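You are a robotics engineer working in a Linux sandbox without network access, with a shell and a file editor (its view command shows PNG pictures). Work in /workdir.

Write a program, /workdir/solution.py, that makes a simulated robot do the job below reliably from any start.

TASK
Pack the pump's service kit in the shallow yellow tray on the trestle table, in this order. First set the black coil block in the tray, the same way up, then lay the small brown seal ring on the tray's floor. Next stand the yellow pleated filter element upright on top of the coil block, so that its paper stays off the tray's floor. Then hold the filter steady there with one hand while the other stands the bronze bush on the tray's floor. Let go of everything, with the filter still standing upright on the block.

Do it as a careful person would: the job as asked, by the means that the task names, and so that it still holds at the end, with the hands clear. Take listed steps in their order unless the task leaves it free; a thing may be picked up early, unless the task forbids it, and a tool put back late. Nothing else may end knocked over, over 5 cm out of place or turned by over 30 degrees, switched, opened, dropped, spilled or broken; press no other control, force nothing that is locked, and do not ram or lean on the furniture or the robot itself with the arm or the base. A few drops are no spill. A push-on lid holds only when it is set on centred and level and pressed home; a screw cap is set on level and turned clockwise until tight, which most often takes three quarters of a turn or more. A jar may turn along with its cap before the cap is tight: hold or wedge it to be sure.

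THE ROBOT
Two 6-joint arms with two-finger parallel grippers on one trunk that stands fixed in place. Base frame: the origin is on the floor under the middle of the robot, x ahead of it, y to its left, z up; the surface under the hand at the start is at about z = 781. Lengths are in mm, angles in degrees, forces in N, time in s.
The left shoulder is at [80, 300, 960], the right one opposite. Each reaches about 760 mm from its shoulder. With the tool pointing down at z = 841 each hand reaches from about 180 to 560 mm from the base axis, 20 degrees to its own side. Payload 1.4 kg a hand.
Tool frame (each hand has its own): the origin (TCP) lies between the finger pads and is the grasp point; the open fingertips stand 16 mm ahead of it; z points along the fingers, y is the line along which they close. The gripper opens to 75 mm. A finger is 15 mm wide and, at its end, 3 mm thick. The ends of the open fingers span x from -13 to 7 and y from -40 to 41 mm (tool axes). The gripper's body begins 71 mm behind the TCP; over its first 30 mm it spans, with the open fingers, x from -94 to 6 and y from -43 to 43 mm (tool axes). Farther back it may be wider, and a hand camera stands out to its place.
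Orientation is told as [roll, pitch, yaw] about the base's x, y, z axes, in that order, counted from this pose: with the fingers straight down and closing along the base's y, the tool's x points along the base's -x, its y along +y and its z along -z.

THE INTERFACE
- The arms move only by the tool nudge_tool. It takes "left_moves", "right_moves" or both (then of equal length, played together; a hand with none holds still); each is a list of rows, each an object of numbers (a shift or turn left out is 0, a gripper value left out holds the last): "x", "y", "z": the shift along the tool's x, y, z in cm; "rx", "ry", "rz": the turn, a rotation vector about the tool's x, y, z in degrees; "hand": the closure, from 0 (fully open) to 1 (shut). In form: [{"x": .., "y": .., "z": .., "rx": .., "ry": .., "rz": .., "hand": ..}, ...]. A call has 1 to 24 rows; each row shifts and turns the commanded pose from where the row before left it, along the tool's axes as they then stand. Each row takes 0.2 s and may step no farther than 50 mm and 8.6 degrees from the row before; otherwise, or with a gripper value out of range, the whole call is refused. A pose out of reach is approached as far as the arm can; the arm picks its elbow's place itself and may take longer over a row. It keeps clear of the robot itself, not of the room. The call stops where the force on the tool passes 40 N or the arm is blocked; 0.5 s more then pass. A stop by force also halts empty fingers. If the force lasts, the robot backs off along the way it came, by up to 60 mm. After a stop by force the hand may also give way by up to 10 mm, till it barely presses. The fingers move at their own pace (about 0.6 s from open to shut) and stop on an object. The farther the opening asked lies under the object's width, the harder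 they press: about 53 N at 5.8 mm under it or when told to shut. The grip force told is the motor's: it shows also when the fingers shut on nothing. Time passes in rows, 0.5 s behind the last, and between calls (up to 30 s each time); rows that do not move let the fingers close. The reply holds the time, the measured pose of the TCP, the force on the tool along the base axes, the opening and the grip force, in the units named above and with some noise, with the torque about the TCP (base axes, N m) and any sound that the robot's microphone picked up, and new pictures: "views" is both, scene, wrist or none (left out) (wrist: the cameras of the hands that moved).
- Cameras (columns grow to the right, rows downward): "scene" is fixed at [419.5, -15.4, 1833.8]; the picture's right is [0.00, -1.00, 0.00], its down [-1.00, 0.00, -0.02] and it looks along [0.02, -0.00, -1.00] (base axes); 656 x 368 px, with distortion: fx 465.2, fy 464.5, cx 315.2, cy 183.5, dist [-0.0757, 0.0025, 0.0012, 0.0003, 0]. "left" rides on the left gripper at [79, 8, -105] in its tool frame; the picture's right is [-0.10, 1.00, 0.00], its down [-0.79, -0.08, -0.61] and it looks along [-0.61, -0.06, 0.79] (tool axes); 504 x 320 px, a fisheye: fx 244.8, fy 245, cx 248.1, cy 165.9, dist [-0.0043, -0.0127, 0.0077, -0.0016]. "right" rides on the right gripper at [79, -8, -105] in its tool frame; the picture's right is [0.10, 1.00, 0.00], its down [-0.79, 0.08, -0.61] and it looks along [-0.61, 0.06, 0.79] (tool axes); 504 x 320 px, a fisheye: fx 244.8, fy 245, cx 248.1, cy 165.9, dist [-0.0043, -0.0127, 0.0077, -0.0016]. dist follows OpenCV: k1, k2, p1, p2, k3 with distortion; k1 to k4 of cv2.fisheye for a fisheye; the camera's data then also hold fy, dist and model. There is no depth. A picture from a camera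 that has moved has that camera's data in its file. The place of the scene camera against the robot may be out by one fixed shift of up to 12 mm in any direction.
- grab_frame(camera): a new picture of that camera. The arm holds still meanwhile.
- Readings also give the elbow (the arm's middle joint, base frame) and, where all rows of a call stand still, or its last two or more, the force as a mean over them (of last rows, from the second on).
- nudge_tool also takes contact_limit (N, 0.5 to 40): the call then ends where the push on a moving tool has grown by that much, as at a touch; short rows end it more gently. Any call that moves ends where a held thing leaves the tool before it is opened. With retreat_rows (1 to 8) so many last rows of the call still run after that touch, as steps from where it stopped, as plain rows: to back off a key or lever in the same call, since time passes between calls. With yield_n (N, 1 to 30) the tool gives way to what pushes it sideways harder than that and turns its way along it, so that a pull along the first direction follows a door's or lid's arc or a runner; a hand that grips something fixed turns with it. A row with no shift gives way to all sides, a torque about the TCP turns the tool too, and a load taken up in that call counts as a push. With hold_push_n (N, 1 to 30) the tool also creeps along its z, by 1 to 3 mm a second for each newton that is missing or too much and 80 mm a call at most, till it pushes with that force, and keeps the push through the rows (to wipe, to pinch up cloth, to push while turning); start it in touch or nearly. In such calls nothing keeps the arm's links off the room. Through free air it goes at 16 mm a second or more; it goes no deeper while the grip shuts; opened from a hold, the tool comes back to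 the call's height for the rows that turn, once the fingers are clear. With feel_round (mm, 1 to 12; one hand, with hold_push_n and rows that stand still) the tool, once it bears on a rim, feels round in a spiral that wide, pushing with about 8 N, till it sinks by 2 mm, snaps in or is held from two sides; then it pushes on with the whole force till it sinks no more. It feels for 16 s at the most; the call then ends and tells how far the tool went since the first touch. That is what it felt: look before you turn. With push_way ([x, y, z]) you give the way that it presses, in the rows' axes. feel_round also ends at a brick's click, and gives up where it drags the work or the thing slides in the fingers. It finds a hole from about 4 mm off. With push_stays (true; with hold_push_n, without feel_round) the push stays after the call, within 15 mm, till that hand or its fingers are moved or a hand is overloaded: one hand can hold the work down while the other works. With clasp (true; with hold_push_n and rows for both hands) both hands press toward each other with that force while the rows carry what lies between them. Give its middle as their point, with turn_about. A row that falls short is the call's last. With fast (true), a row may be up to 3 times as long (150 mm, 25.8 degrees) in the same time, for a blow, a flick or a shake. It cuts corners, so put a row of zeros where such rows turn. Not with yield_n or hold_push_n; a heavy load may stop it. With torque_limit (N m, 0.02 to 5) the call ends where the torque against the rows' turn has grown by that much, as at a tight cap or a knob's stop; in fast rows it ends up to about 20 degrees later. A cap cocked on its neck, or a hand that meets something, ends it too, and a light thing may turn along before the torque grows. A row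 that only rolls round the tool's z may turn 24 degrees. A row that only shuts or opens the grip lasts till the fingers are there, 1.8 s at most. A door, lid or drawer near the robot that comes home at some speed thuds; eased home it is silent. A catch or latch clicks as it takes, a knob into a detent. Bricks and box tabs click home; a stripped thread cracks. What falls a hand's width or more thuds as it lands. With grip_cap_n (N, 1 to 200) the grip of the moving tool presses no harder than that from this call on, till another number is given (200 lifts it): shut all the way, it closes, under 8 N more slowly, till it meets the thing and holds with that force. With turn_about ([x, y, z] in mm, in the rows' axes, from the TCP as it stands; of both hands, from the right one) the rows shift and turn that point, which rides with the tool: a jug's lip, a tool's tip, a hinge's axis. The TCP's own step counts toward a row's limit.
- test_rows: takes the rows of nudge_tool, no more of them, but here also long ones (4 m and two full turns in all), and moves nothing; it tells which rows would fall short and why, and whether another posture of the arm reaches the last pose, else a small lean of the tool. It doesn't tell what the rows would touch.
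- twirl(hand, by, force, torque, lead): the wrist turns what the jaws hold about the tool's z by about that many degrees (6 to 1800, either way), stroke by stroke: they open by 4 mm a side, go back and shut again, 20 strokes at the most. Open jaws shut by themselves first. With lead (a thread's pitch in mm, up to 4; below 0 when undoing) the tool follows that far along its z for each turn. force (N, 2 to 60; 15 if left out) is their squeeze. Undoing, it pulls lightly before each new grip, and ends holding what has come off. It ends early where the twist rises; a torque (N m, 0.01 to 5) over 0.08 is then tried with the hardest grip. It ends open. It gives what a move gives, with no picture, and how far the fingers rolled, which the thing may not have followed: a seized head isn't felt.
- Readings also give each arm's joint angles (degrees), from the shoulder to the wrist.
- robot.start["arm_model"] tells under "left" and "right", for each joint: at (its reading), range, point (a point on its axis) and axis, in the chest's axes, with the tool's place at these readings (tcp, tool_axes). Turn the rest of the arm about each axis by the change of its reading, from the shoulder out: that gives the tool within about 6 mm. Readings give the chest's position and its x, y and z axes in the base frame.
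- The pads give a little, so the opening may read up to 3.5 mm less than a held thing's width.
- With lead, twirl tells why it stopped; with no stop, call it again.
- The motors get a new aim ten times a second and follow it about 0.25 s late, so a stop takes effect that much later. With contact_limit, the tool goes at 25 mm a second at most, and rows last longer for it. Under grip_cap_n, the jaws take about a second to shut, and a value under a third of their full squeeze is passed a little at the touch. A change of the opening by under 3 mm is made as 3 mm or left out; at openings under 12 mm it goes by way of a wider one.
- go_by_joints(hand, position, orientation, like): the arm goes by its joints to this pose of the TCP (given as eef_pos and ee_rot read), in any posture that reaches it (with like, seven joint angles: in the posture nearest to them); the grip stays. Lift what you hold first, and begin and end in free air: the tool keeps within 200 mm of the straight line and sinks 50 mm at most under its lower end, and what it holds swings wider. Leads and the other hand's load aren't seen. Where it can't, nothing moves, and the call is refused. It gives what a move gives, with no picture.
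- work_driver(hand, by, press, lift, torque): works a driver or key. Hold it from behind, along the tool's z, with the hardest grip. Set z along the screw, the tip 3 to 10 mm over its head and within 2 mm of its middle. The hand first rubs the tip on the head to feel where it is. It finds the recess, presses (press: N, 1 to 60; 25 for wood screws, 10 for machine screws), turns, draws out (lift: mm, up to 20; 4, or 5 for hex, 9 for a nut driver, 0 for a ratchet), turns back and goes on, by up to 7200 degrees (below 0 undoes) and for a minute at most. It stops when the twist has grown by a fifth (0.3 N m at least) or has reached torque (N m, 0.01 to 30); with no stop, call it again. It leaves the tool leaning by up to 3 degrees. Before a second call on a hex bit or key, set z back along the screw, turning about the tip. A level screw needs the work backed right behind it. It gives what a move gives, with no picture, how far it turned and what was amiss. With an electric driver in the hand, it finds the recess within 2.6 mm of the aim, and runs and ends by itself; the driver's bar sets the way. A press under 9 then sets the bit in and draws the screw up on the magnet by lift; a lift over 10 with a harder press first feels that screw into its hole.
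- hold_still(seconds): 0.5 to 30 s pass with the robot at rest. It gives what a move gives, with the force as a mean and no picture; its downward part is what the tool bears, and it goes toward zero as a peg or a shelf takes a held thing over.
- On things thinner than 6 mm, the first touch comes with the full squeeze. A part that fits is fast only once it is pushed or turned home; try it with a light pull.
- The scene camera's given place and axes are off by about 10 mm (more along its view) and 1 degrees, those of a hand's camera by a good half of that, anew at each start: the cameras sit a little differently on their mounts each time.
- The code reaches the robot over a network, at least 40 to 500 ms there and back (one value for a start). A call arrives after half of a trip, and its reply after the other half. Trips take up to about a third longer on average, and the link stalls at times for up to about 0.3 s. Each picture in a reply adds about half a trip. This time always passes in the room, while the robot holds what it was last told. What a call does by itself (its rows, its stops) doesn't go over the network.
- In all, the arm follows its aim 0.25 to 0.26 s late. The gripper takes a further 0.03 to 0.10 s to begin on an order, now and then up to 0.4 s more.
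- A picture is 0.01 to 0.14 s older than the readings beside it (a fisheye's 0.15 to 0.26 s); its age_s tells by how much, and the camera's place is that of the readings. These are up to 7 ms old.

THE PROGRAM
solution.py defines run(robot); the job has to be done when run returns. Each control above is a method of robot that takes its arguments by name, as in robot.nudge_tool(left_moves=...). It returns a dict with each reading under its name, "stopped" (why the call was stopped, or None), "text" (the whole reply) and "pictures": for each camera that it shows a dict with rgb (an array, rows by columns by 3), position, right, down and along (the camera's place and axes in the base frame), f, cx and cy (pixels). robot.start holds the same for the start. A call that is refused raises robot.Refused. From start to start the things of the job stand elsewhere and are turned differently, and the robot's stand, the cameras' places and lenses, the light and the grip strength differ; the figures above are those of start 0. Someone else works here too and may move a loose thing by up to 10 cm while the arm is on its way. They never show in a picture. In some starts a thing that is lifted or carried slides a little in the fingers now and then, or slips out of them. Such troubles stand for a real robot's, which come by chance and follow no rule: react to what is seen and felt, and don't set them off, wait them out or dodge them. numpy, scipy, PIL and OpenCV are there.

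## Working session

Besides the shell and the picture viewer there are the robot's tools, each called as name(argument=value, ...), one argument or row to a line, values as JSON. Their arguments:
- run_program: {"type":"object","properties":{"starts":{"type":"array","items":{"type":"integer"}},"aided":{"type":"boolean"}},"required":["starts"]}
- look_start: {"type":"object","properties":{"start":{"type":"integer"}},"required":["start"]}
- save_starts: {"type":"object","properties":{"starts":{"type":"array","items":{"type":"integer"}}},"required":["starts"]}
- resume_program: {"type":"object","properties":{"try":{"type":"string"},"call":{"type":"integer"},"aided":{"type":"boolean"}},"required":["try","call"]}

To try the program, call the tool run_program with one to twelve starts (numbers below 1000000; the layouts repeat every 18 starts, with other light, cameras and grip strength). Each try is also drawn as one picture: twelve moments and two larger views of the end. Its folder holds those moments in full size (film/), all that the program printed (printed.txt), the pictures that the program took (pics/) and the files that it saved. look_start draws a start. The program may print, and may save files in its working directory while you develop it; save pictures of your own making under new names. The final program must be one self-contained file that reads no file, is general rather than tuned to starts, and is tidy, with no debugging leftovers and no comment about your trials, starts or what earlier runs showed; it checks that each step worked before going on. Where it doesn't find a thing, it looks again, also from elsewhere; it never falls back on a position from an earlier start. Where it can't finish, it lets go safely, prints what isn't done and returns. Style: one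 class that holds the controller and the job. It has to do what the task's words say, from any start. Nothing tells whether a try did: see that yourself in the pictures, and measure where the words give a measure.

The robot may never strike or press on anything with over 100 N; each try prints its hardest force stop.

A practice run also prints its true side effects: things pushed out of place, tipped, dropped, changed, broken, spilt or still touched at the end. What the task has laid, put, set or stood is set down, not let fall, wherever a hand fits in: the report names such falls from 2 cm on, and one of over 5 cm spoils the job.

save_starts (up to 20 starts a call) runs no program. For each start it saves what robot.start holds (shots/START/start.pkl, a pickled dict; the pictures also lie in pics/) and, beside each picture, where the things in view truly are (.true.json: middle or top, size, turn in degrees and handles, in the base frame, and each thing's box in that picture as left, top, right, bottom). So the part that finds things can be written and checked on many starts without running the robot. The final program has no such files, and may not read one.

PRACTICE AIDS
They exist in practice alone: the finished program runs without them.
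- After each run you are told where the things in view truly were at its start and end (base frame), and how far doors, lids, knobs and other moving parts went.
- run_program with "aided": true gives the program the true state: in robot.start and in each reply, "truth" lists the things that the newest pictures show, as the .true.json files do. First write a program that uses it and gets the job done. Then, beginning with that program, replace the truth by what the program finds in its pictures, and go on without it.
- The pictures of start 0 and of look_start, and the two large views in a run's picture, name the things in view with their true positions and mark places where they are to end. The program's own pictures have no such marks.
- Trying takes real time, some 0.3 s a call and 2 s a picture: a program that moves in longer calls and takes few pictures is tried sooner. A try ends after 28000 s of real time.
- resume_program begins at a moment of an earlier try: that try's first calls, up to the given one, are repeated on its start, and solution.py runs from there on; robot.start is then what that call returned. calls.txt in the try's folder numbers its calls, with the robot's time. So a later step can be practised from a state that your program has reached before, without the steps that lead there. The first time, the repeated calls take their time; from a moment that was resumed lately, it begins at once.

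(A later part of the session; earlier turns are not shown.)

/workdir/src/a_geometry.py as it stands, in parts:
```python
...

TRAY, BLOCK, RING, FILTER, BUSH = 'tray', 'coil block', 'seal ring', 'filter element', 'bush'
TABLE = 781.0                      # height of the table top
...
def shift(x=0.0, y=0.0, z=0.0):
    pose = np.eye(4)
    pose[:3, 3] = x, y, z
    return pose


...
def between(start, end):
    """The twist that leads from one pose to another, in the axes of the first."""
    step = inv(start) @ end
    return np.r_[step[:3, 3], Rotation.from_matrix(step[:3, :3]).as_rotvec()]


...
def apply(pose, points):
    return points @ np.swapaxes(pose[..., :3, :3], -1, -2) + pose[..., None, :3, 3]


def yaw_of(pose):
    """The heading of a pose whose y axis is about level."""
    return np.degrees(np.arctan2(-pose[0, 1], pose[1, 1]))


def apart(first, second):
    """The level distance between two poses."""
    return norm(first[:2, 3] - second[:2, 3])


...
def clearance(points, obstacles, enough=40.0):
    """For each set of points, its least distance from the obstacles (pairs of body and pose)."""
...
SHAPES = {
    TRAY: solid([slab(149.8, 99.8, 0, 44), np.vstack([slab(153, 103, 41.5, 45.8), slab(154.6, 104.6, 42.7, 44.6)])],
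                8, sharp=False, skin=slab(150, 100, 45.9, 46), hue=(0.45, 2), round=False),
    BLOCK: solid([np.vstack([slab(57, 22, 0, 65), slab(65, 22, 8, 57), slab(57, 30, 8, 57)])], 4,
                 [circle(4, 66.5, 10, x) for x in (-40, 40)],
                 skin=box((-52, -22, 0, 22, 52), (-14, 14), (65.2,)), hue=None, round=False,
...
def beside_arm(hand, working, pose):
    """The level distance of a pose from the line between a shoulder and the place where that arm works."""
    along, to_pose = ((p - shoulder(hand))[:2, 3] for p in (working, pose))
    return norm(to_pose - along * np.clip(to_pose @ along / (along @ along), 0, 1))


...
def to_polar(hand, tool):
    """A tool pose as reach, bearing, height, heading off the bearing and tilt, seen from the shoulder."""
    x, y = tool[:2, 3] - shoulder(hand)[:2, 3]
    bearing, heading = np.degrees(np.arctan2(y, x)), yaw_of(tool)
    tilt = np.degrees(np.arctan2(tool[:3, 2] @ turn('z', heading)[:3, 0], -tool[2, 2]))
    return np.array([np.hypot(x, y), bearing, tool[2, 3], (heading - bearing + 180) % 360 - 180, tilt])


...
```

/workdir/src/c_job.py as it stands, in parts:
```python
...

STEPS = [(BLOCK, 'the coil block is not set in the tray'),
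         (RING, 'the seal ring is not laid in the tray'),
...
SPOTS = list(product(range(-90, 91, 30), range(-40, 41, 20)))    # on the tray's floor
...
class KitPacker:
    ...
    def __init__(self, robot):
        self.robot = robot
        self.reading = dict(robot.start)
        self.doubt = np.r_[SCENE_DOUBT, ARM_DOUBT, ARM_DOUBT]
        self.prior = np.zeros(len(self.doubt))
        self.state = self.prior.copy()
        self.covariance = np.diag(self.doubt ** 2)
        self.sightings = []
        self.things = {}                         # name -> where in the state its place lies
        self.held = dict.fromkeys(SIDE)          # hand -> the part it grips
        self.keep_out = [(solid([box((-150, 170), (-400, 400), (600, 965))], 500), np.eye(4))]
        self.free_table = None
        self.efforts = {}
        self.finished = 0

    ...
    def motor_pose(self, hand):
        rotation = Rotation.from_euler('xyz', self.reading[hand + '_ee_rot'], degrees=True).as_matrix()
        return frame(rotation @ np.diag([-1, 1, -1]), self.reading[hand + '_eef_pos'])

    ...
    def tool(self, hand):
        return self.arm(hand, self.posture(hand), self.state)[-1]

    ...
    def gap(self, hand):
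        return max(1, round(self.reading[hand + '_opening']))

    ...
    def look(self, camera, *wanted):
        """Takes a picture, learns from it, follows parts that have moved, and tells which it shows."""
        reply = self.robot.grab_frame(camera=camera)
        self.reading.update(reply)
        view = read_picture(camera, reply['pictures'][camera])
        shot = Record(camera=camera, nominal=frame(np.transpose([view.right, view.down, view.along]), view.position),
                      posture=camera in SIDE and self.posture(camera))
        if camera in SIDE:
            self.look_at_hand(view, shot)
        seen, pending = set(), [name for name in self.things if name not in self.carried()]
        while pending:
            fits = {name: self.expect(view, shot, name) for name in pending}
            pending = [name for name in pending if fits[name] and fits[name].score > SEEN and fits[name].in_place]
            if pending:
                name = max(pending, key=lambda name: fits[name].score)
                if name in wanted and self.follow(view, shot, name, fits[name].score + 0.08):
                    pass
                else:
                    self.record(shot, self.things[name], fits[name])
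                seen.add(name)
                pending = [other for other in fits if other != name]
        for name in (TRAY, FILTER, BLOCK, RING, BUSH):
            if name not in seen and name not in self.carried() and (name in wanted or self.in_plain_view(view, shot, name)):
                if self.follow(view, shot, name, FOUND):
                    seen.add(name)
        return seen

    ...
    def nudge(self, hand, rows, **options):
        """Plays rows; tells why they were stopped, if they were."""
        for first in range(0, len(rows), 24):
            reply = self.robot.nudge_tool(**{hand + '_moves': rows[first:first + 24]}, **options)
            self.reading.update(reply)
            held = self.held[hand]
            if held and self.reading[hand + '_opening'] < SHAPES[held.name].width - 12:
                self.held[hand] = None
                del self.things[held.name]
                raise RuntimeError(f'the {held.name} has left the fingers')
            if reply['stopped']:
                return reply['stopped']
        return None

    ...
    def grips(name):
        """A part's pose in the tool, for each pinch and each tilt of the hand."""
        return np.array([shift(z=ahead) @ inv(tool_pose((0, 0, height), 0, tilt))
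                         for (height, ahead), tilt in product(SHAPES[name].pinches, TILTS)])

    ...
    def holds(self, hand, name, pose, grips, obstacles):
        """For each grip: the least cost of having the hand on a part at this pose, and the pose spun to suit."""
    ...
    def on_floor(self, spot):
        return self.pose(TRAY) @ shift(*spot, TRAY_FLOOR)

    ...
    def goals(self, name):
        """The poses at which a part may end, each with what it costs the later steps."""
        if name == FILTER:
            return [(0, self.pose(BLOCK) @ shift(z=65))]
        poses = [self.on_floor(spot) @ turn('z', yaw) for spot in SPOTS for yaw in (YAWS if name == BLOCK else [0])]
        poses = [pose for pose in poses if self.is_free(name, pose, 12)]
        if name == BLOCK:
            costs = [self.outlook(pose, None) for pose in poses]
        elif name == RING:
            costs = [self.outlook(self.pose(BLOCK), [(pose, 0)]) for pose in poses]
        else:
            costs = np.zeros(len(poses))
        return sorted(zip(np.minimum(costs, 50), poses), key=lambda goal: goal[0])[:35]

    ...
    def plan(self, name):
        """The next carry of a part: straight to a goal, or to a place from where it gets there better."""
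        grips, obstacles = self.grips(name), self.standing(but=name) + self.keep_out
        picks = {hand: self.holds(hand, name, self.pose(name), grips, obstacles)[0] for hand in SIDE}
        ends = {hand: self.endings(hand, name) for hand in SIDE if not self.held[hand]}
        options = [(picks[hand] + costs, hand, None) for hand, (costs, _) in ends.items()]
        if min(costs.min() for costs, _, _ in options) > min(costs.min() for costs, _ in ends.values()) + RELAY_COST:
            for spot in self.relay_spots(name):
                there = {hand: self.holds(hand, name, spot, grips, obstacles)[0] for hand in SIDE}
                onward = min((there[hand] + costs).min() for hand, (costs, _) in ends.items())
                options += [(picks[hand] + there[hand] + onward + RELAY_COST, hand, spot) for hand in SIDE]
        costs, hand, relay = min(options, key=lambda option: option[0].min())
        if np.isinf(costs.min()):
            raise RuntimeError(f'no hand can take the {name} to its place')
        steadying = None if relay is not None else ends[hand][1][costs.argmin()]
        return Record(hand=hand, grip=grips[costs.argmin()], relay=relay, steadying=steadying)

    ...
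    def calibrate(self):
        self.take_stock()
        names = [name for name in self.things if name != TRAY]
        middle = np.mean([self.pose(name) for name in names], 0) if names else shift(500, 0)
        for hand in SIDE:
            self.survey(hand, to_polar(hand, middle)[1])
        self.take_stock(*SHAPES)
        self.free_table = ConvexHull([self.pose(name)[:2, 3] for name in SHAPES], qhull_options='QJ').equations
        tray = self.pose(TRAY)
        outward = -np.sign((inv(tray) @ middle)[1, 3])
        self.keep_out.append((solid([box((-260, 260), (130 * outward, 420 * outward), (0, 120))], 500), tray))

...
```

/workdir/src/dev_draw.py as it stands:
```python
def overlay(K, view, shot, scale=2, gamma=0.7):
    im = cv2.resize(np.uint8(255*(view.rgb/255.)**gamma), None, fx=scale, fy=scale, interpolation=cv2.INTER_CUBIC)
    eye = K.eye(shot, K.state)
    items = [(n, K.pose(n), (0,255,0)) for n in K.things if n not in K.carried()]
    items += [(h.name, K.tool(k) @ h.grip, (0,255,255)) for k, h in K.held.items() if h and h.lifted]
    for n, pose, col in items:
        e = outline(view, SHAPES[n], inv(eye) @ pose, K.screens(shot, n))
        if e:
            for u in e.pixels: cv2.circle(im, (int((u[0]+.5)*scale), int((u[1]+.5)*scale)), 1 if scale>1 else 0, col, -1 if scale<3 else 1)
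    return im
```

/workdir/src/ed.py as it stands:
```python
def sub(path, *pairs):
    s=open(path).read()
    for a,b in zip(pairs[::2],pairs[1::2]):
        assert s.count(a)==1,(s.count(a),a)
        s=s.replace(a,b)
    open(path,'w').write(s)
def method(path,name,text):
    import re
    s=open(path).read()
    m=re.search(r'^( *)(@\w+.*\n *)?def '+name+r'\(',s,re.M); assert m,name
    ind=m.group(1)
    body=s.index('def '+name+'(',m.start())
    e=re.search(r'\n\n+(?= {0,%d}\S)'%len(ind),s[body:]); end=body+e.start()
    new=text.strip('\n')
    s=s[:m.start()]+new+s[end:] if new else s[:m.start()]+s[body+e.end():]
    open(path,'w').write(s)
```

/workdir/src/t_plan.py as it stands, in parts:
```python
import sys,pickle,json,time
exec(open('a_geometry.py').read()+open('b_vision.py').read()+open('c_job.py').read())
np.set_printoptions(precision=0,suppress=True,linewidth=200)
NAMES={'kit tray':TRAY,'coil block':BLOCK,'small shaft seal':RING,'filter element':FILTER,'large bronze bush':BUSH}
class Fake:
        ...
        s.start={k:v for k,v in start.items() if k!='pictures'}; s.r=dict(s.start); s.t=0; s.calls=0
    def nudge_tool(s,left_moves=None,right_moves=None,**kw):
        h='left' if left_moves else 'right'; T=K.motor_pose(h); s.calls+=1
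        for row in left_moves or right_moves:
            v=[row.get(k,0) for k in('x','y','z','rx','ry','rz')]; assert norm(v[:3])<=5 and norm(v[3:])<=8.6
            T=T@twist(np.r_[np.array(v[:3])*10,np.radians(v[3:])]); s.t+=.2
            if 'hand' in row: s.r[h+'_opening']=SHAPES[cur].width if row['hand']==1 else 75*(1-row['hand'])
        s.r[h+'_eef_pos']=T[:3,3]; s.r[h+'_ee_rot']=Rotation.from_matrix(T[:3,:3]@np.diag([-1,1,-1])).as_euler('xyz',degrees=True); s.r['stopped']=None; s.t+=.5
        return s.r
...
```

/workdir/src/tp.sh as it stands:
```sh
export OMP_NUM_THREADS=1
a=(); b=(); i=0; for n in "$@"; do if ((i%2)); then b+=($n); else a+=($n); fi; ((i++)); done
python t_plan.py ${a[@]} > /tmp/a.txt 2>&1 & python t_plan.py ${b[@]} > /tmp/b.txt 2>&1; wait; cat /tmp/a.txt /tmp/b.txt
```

```bash
cd /workdir/src; export OMP_NUM_THREADS=1 PYTHONPATH=$PYTHONPATH:.; cat > /tmp/e.py <<'E'
from ed import *
method('c_job.py','effort','''
    def effort(self, hand, name, spot):
        """The cost of having a hand on a part at a spot of the empty tray; the filter stands at the block's height."""
        key = hand, name, spot, self.things[TRAY].slots[0]
        if key not in self.efforts:
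            pose = self.on_floor(spot) @ shift(z=65 * (name == FILTER))
            obstacles = [(BODIES[TRAY], self.pose(TRAY))] + self.keep_out
            self.efforts[key] = self.holds(hand, name, pose, self.grips(name), obstacles)[0].min()
        return self.efforts[key]
''')
method('c_job.py','outlook','''
    def outlook(self, block, ring=None):
        """The cost of the steps that follow, with the block and perhaps the ring at these poses."""
        holder, helper = self.holder, OTHER[self.holder]
        under = min(SPOTS, key=lambda spot: apart(self.on_floor(spot), block))
        rings, bushes = [], []
        for spot in SPOTS:
            pose = self.on_floor(spot)
            room = clearance(pose[None, :3, 3] + (0, 0, 20), [(BODIES[BLOCK], block)], 90.0)
            if room > 40:
                crowding = ((90 - room) / 35) ** 2
                gaps = np.array([beside_arm(holder, block, pose), beside_arm(helper, pose, block)])
                hindrance = ((np.maximum(0, (130, 170) - gaps) / 45) ** 2).sum()
                hindrance += max(0, 70 - SIDE[holder] * (block - pose)[1, 3]) / 15
                rings.append((pose, crowding + min(self.effort(hand, RING, spot) for hand in SIDE)))
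                bushes.append((pose, crowding + hindrance + 2 * self.effort(helper, BUSH, spot)))
        pairs = product(rings if ring is None else [(ring, 0)], bushes)
        return self.effort(holder, FILTER, under) + min((a + b for (p, a), (q, b) in pairs if apart(p, q) > 65), default=np.inf)
''')
sub('c_job.py','self.outlook(pose, None)','self.outlook(pose)','self.outlook(self.pose(BLOCK), [(pose, 0)])','self.outlook(self.pose(BLOCK), pose)',
"for hand in SIDE if not self.held[hand]}","for hand in SIDE if name != BUSH or hand != self.holder}",
"        self.free_table = None\n","        self.free_table = self.holder = None\n",
"        tray = self.pose(TRAY)\n        outward","        tray = self.pose(TRAY)\n        self.holder = 'right' if tray[1, 3] < middle[1, 3] else 'left'\n        outward")
E
python /tmp/e.py; bash tp.sh $(seq 0 17)
```

```text
0 R:coil r499 h36 t38 > r609 h1 [ 60. -40.] | L:seal r421 h0 t10 > r483 h0 RELAY | R:seal r528 h0 t20 > r485 h-15 [-60. -20.] | R:filt r645 h0 t50 > r612 h0 [ 63. -40.] | R:filt r612 h14 t50L:bush r577 h0 t55 > r680 h0 [-90.  40.] |  > r612 h14 [ 63. -40.] | The kit is packed.
[14s] 2 R:coil r444 h38 t10 > r416 h-1 [ 60. -40.] | L:seal r461 h45 t10 > r429 h0 RELAY | R:seal r443 h0 t10 > r296 h-15 [-60. -20.] | R:filt r576 h0 t38 > r418 h0 [ 61. -40.] | R:filt r418 h14 t20L:bush r631 h0 t44 > r585 h-30 [-60.  40.] |  > r418 h14 [ 62. -40.] | The kit is packed.
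[21s] 4 R:coil r534 h-21 t30 > r500 h-9 [ 60. -40.] | L:seal r385 h0 t30 > r564 h-45 [30. 40.] | L:filt r624 h0 t55 > r650 h0 [ 62. -40.] | R:filt r501 h60 t60L:bush r623 h0 t44 > r527 h-30 [-60.  20.] |  > r501 h60 [ 63. -40.] | The kit is packed.
[21s] 6 R:coil r496 h-34 t20 > r347 h-52 [-60. -20.] | L:seal r360 h0 t30 > r571 h-30 [-0. 40.] | L:filt r716 h14 t67 > r601 h0 [-58. -20.] | R:filt r349 h14 t30L:bush r528 h0 t44 > r641 h-15 [90. 20.] |  > r349 h14 [-58. -20.] | The kit is packed.
[21s] 8 R:coil r514 h40 t20 > r496 h-13 [ 60. -20.] | R:seal r623 h0 t38 > r375 h-30 [-60. -20.] | R:filt r719 h-30 t82 > r494 h-30 [ 62. -20.] | R:filt r499 h29 t30L:bush r658 h0 t50 > r583 h-45 [-60.  40.] |  > r499 h29 [ 62. -19.] | The kit is packed.
[18s] 10 R:coil r536 h-51 t30 > r474 h-18 [ 60. -40.] | R:seal r484 h0 t20 > r341 h-30 [-90. -20.] | L:filt r653 h0 t55 > r637 h0 [ 62. -39.] | R:filt r476 h59 t50L:bush r580 h0 t30 > r474 h-45 [-90.  40.] |  > r476 h59 [ 63. -40.] | The kit is packed.
[23s] 12 R:coil r529 h-31 t30 > r539 h-35 [ 60. -20.] | L:seal r455 h0 t38 > r610 h15 [-60. -20.] | L:filt r683 h0 t74 > r730 h0 [ 62. -19.] | R:filt r542 h29 t38L:bush r567 h0 t30 > r565 h15 [-90.  40.] |  > r542 h29 [ 62. -19.] | The kit is packed.
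[17s] 14 R:coil r474 h-72 t20 > r461 h-10 [ 60. -40.] | R:seal r599 h0 t38 > r343 h-30 [-60. -20.] | L:filt r634 h0 t67 > r675 h0 [ 62. -40.] | R:filt r464 h59 t50L:bush r632 h-30 t50 > r531 h-30 [-60.  40.] |  > r464 h59 [ 62. -40.] | The kit is packed.
[19s] 16 R:coil r490 h-12 t20 > r392 h-16 [ 60. -40.] | L:seal r416 h15 t20 > r506 h-30 [-0. 40.] | L:filt r461 h0 t50 > r610 h0 [ 62. -39.] | R:filt r395 h44 t38L:bush r527 h0 t20 > r459 h-30 [-90.  40.] |  > r395 h44 [ 62. -40.] | The kit is packed.
[25s] 1 R:coil r541 h-61 t38 > r568 h5 [ 60. -40.] | R:seal r487 h0 t20 > r413 h0 [-90. -20.] | R:filt r648 h0 t50 > r571 h0 [ 63. -40.] | R:filt r571 h44 t50L:bush r570 h0 t44 > r611 h-30 [-90.  40.] |  > r571 h44 [ 63. -40.] | The kit is packed.
[14s] 3 L:coil r419 h-17 t44 > r461 h47 RELAY | R:coil r637 h-16 t50 > r515 h-13 [ 60. -40.] | L:seal r548 h0 t38 > r598 h30 [-60. -20.] | R:filt r645 h0 t50 > r518 h0 [ 63. -39.] | R:filt r518 h44 t38L:bush r698 h0 t55 > r554 h-45 [-60.  40.] |  > r518 h44 [ 63. -39.] | The kit is packed.
[20s] 5 R:coil r532 h32 t30 > r543 h-12 [ 60. -40.] | R:seal r620 h0 t38 > r427 h-30 [-60. -20.] | R:filt r705 h0 t67 > r546 h-15 [ 62. -39.] | R:filt r547 h44 t44L:bush r429 h0 t30 > r559 h-45 [-90.  40.] |  > r547 h44 [ 63. -39.] | The kit is packed.
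[14s] 7 R:coil r490 h-36 t20 > r509 h-11 [ 60. -40.] | L:seal r428 h0 t38 > r606 h30 [-60. -20.] | R:filt r528 h0 t30 > r511 h0 [ 62. -40.] | R:filt r512 h44 t50L:bush r658 h0 t50 > r602 h-45 [-0. 40.] |  > r512 h44 [ 62. -40.] | The kit is packed.
[23s] 9 L:coil r507 h-15 t20 > r477 h37 RELAY | R:coil r490 h-38 t20 > r491 h-10 [ 60. -40.] | R:seal r563 h0 t30 > r374 h-15 [-60. -20.] | L:filt r701 h0 t67 > r696 h0 [ 62. -40.] | R:filt r491 h45 t38L:bush r588 h-45 t38 > r553 h-30 [-60.  40.] |  > r491 h45 [ 62. -40.] | The kit is packed.
[22s] 11 R:coil r560 h31 t38 > r590 h-15 [ 60. -40.] | R:seal r588 h0 t30 > r477 h-30 [-60. -20.] | R:filt r729 h-14 t74 > r593 h-15 [ 63. -39.] | R:filt r590 h30 t50L:bush r527 h0 t38 > r583 h-45 [-60.  40.] |  > r590 h30 [ 63. -39.] | The kit is packed.
[17s] 13 R:coil r499 h-46 t20 > r522 h-6 [ 60. -40.] | L:seal r466 h0 t44 > r608 h45 [-60. -20.] | L:filt r676 h14 t67 > r702 h0 [ 62. -40.] | R:filt r525 h44 t38L:bush r497 h0 t30 > r544 h-45 [-90.  40.] |  > r525 h44 [ 62. -40.] | The kit is packed.
[21s] 15 R:coil r513 h-12 t20 > r441 h-2 [ 60. -40.] | R:seal r605 h0 t38 > r315 h-30 [-60. -40.] | R:filt r660 h-14 t55 > r443 h0 [ 62. -40.] | R:filt r443 h44 t30L:bush r563 h0 t30 > r569 h-15 [-60.  40.] |  > r443 h44 [ 62. -40.] | The kit is packed.
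[21s] 17 R:coil r473 h85 t20 > r509 h-6 [ 60. -40.] | R:seal r572 h0 t30 > r388 h-15 [-60. -20.] | R:filt r618 h0 t44 > r511 h0 [ 62. -40.] | R:filt r512 h0 t30L:bush r644 h0 t44 > r593 h-45 [-90.  40.] |  > r512 h0 [ 62. -40.] | The kit is packed.
[16s] 
```

```bash
cd /workdir/src; cat > dev_wrap.py <<'E'


# ================= DEV WRAPPER =================
import pickle, time, traceback, builtins
NAMES={'kit tray':TRAY,'coil block':BLOCK,'small shaft seal':RING,'filter element':FILTER,'large bronze bush':BUSH}
OUT=[None]; SAVE=[True]
def say(*a):
    builtins.print(*a,file=OUT[0],flush=True)
def print(*a):
    builtins.print(*a); say('PRINT',*a)
np.set_printoptions(precision=1,suppress=True,linewidth=200)
def pack(r):
    r=dict(r)
    if r.get('pictures'): r['pictures']={c:{**p,'rgb':cv2.imencode('.png',p['rgb'])[1]} for c,p in r['pictures'].items()}
    return r
class Tap:
    def __init__(s,robot):
        s.robot=robot; s.start=robot.start; s.Refused=robot.Refused; s.log=[('start',{},pack(robot.start))]; s.truth={}; s.n=0; s.note(robot.start)
    def note(s,r):
        s.last=r
        for t in r.get('truth') or []:
            if t['name'] in NAMES:
                n=NAMES[t['name']]
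                if n in s.truth and norm(np.array(t['centre'])-s.truth[n]['centre'])>6: say('      TRUTH moved',n,s.truth[n]['centre'],'->',t['centre'],'tilt',t.get('tilt'))
                s.truth[n]=t
    def __getattr__(s,name):
        def call(**kw):
            s.n+=1
            try: r=getattr(s.robot,name)(**kw)
            except s.Refused as e:
                s.log.append((name,kw,str(e))); say('   REFUSED',name,e); raise
            s.log.append((name,kw,pack(r))); s.note(r)
            if name=='nudge_tool':
                h='left' if 'left_moves' in kw else 'right'; rows=kw[h+'_moves']
                say('    #%d t%.0f %s %d rows'%(s.n,r['time'],h[0],len(rows)),np.array(r[h+'_eef_pos']),'F',np.array(r.get(h+'_mean force',r[h+'_force'])),'op',r[h+'_opening'],r[h+'_finger_force'],{k:v for k,v in kw.items() if 'moves' not in k} or '','STOP '+str(r['stopped']) if r['stopped'] else '',
                    'TEXT '+repr([l for l in r['text'].split('\n') if not l.startswith(('left_','right_','time','chest'))]) if [l for l in r['text'].split('\n') if not l.startswith(('left_','right_','time','chest'))] else '')
            return r
        return call
class Dev(KitPacker):
    def err(s,n,T):
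        t=s.robot.truth.get(n)
        if not t: return ''
        c=apply(T,SHAPES[n].middle[None])[0]
        return 'err%s'%(c-t['centre'])+('' if SHAPES[n].round else ' yaw%.1f'%((yaw_of(T)-t['yaw']+90)%180-90))+(' TILT %s'%t['tilt'] if t.get('tilt') else '')
    def record(s,shot,thing,fit):
        n=[k for k,v in s.things.items() if v is thing]; s.scores.append('%s %.2f'%(n[0][:4] if n else 'fing',fit.score)); super().record(shot,thing,fit)
    def look_at_hand(s,view,shot):
        held=s.held[shot.camera]; g=held.grip.copy() if held else None
        super().look_at_hand(view,shot)
        if held and held.lifted:
            d=between(g,held.grip); say('      in hand: change',d[:3],np.degrees(d[3:]),s.err(held.name,s.tool(shot.camera)@held.grip),'tilt %.1f'%np.degrees(np.arccos((s.tool(shot.camera)@held.grip)[2,2])))
    def screens(s,shot,name):
        s.shot=shot; return super().screens(shot,name)
    def look(s,camera,*wanted):
        s.scores=[]; t0=time.process_time(); old={n:t for n,t in s.things.items()}
        seen=super().look(camera,*wanted)
        say('    #%d look %s want %s: %s  (%.1fs)'%(s.robot.n,camera,[w[:4] for w in wanted],', '.join(s.scores),time.process_time()-t0))
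        for n in s.things:
            if n in seen and (n in wanted or old.get(n) is not s.things[n]): say('       ',n,s.pose(n)[:3,3],'NEW' if old.get(n) is not s.things[n] else '',s.err(n,s.pose(n)))
        if SAVE[0]:
            view=Record(camera=camera,**s.robot.last['pictures'][camera])
            cv2.imwrite('v%03d_%s.jpg'%(s.robot.n,camera),overlay(s,view,s.shot)[...,::-1])
        return seen
    def grasp(s,hand,name,*a,**k):
        say('GRASP',hand,name); super().grasp(hand,name,*a,**k); say('  gripped at',to_polar(hand,s.tool(hand)),'TCP in part',inv(s.held[hand].grip)[:3,3])
    def set_down(s,hand,*a,**k):
        say('SET DOWN',hand); super().set_down(hand,*a,**k); T=s.tool(hand)@s.held[hand].grip; say('  down at',to_polar(hand,s.tool(hand)),'part',T[:3,3],'in tray',(inv(s.pose(TRAY))@T)[:3,3])
    def let_go(s,hand):
        say('LET GO',hand); super().let_go(hand)
    def plan(s,name):
        t0=time.process_time(); leg=super().plan(name); say('PLAN',name,leg.hand,'relay' if leg.relay is not None else '','(%.1fs)'%(time.process_time()-t0)); return leg
def run(robot):
    OUT[0]=open('out.txt','w'); tap=Tap(robot)
    try: Dev(tap).run()
    except Exception:
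        say(traceback.format_exc()); builtins.print(traceback.format_exc())
    finally: pickle.dump(tap.log,open('log.pkl','wb'))
E
cat > build.sh <<'E'
cd /workdir/src
if [ "$1" = final ]; then (cat a_geometry.py; echo; echo; cat b_vision.py; echo; echo; cat c_job.py) | cat -s | python -c "
import sys,re
s=sys.stdin.read()
s=re.sub(r'\n\n(?=def |class |@|# -----)', '\n\n\n', s)
sys.stdout.write(s)" > /tmp/final_probe.py
(cat a_geometry.py; cat b_vision.py; cat c_job.py) > ../solution.py
else cat a_geometry.py b_vision.py c_job.py dev_draw.py dev_wrap.py > ../solution.py; fi
E
cat > build.sh <<'E'
cd /workdir/src
python - "$1" <<'P'
import sys
files=['a_geometry.py','b_vision.py','c_job.py']+([] if sys.argv[1]=='final' else ['dev_draw.py','dev_wrap.py'])
open('../solution.py','w').write('\n\n\n'.join(open(f).read().strip('\n') for f in files)+'\n')
P
E
bash build.sh; cd ..; python -c "import solution"
```

```text
(no output)
```

run_program(
  starts=[7],
  aided=true,
)

```text
start 7: the program ran to its end; ended at 669 s after 269 calls; force stops 0; side effects: g cartridge is still touched; picture: runs/005_start7/film.png
truly, at the start (base frame, mm): coil block middle [367.0, 82.0, 813.0], turned 15.0 degrees; kit tray middle [500.0, -160.0, 803.0], turned 0.0 degrees; small shaft seal middle [489.0, 228.0, 786.0], turned 10.0 degrees; filter element middle [495.0, 0.0, 841.0], turned -34.0 degrees; large bronze bush middle [677.0, 49.0, 798.0], turned 14.0 degrees; gear pump middle [492.0, -429.0, 837.0], turned -80.0 degrees; yellow rag middle [553.0, -617.0, 792.0], its own corners [[471.0, -565.0, 784.0], [470.0, -577.0, 789.0], [457.0, -587.0, 791.0], [475.0, -563.0, 801.0]], 28% lying open
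truly, at the end (base frame, mm): coil block middle [559.0, -201.0, 817.0], turned 1.0 degrees; kit tray middle [500.0, -161.0, 803.0], turned 0.0 degrees; small shaft seal middle [441.0, -182.0, 790.0], turned -97.0 degrees; filter element middle [560.0, -200.0, 910.0], turned -63.0 degrees; large bronze bush middle [663.0, 53.0, 798.0], turned 15.0 degrees; gear pump middle [492.0, -429.0, 837.0], turned -80.0 degrees; yellow rag middle [553.0, -617.0, 792.0], its own corners [[471.0, -565.0, 784.0], [470.0, -577.0, 789.0], [457.0, -587.0, 791.0], [475.0, -563.0, 801.0]], 28% lying open; hardener pail middle [500.0, 810.0, 924.0], turned -60.0 degrees
Trying again: the seal ring is not where it was set down.
Trying again: the fingers did not close on the seal ring.
Trying again: the fingers did not close on the seal ring.
Trying again: the bush has left the fingers.
Trying again: the left arm finds no clear way.
Trying again: the left arm finds no clear way.
Trying again: the left arm finds no clear way.
Trying again: the left arm finds no clear way.
Trying again: the left arm finds no clear way.
Trying again: the left arm finds no clear way.
Trying again: the left arm finds no clear way.
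Trying again: the left arm finds no clear way.
Trying again: the left arm finds no clear way.
Trying again: the left arm finds no clear way.
Trying again: the left arm finds no clear way.
Not done: the bush is not stood in the tray with the filter held.
```

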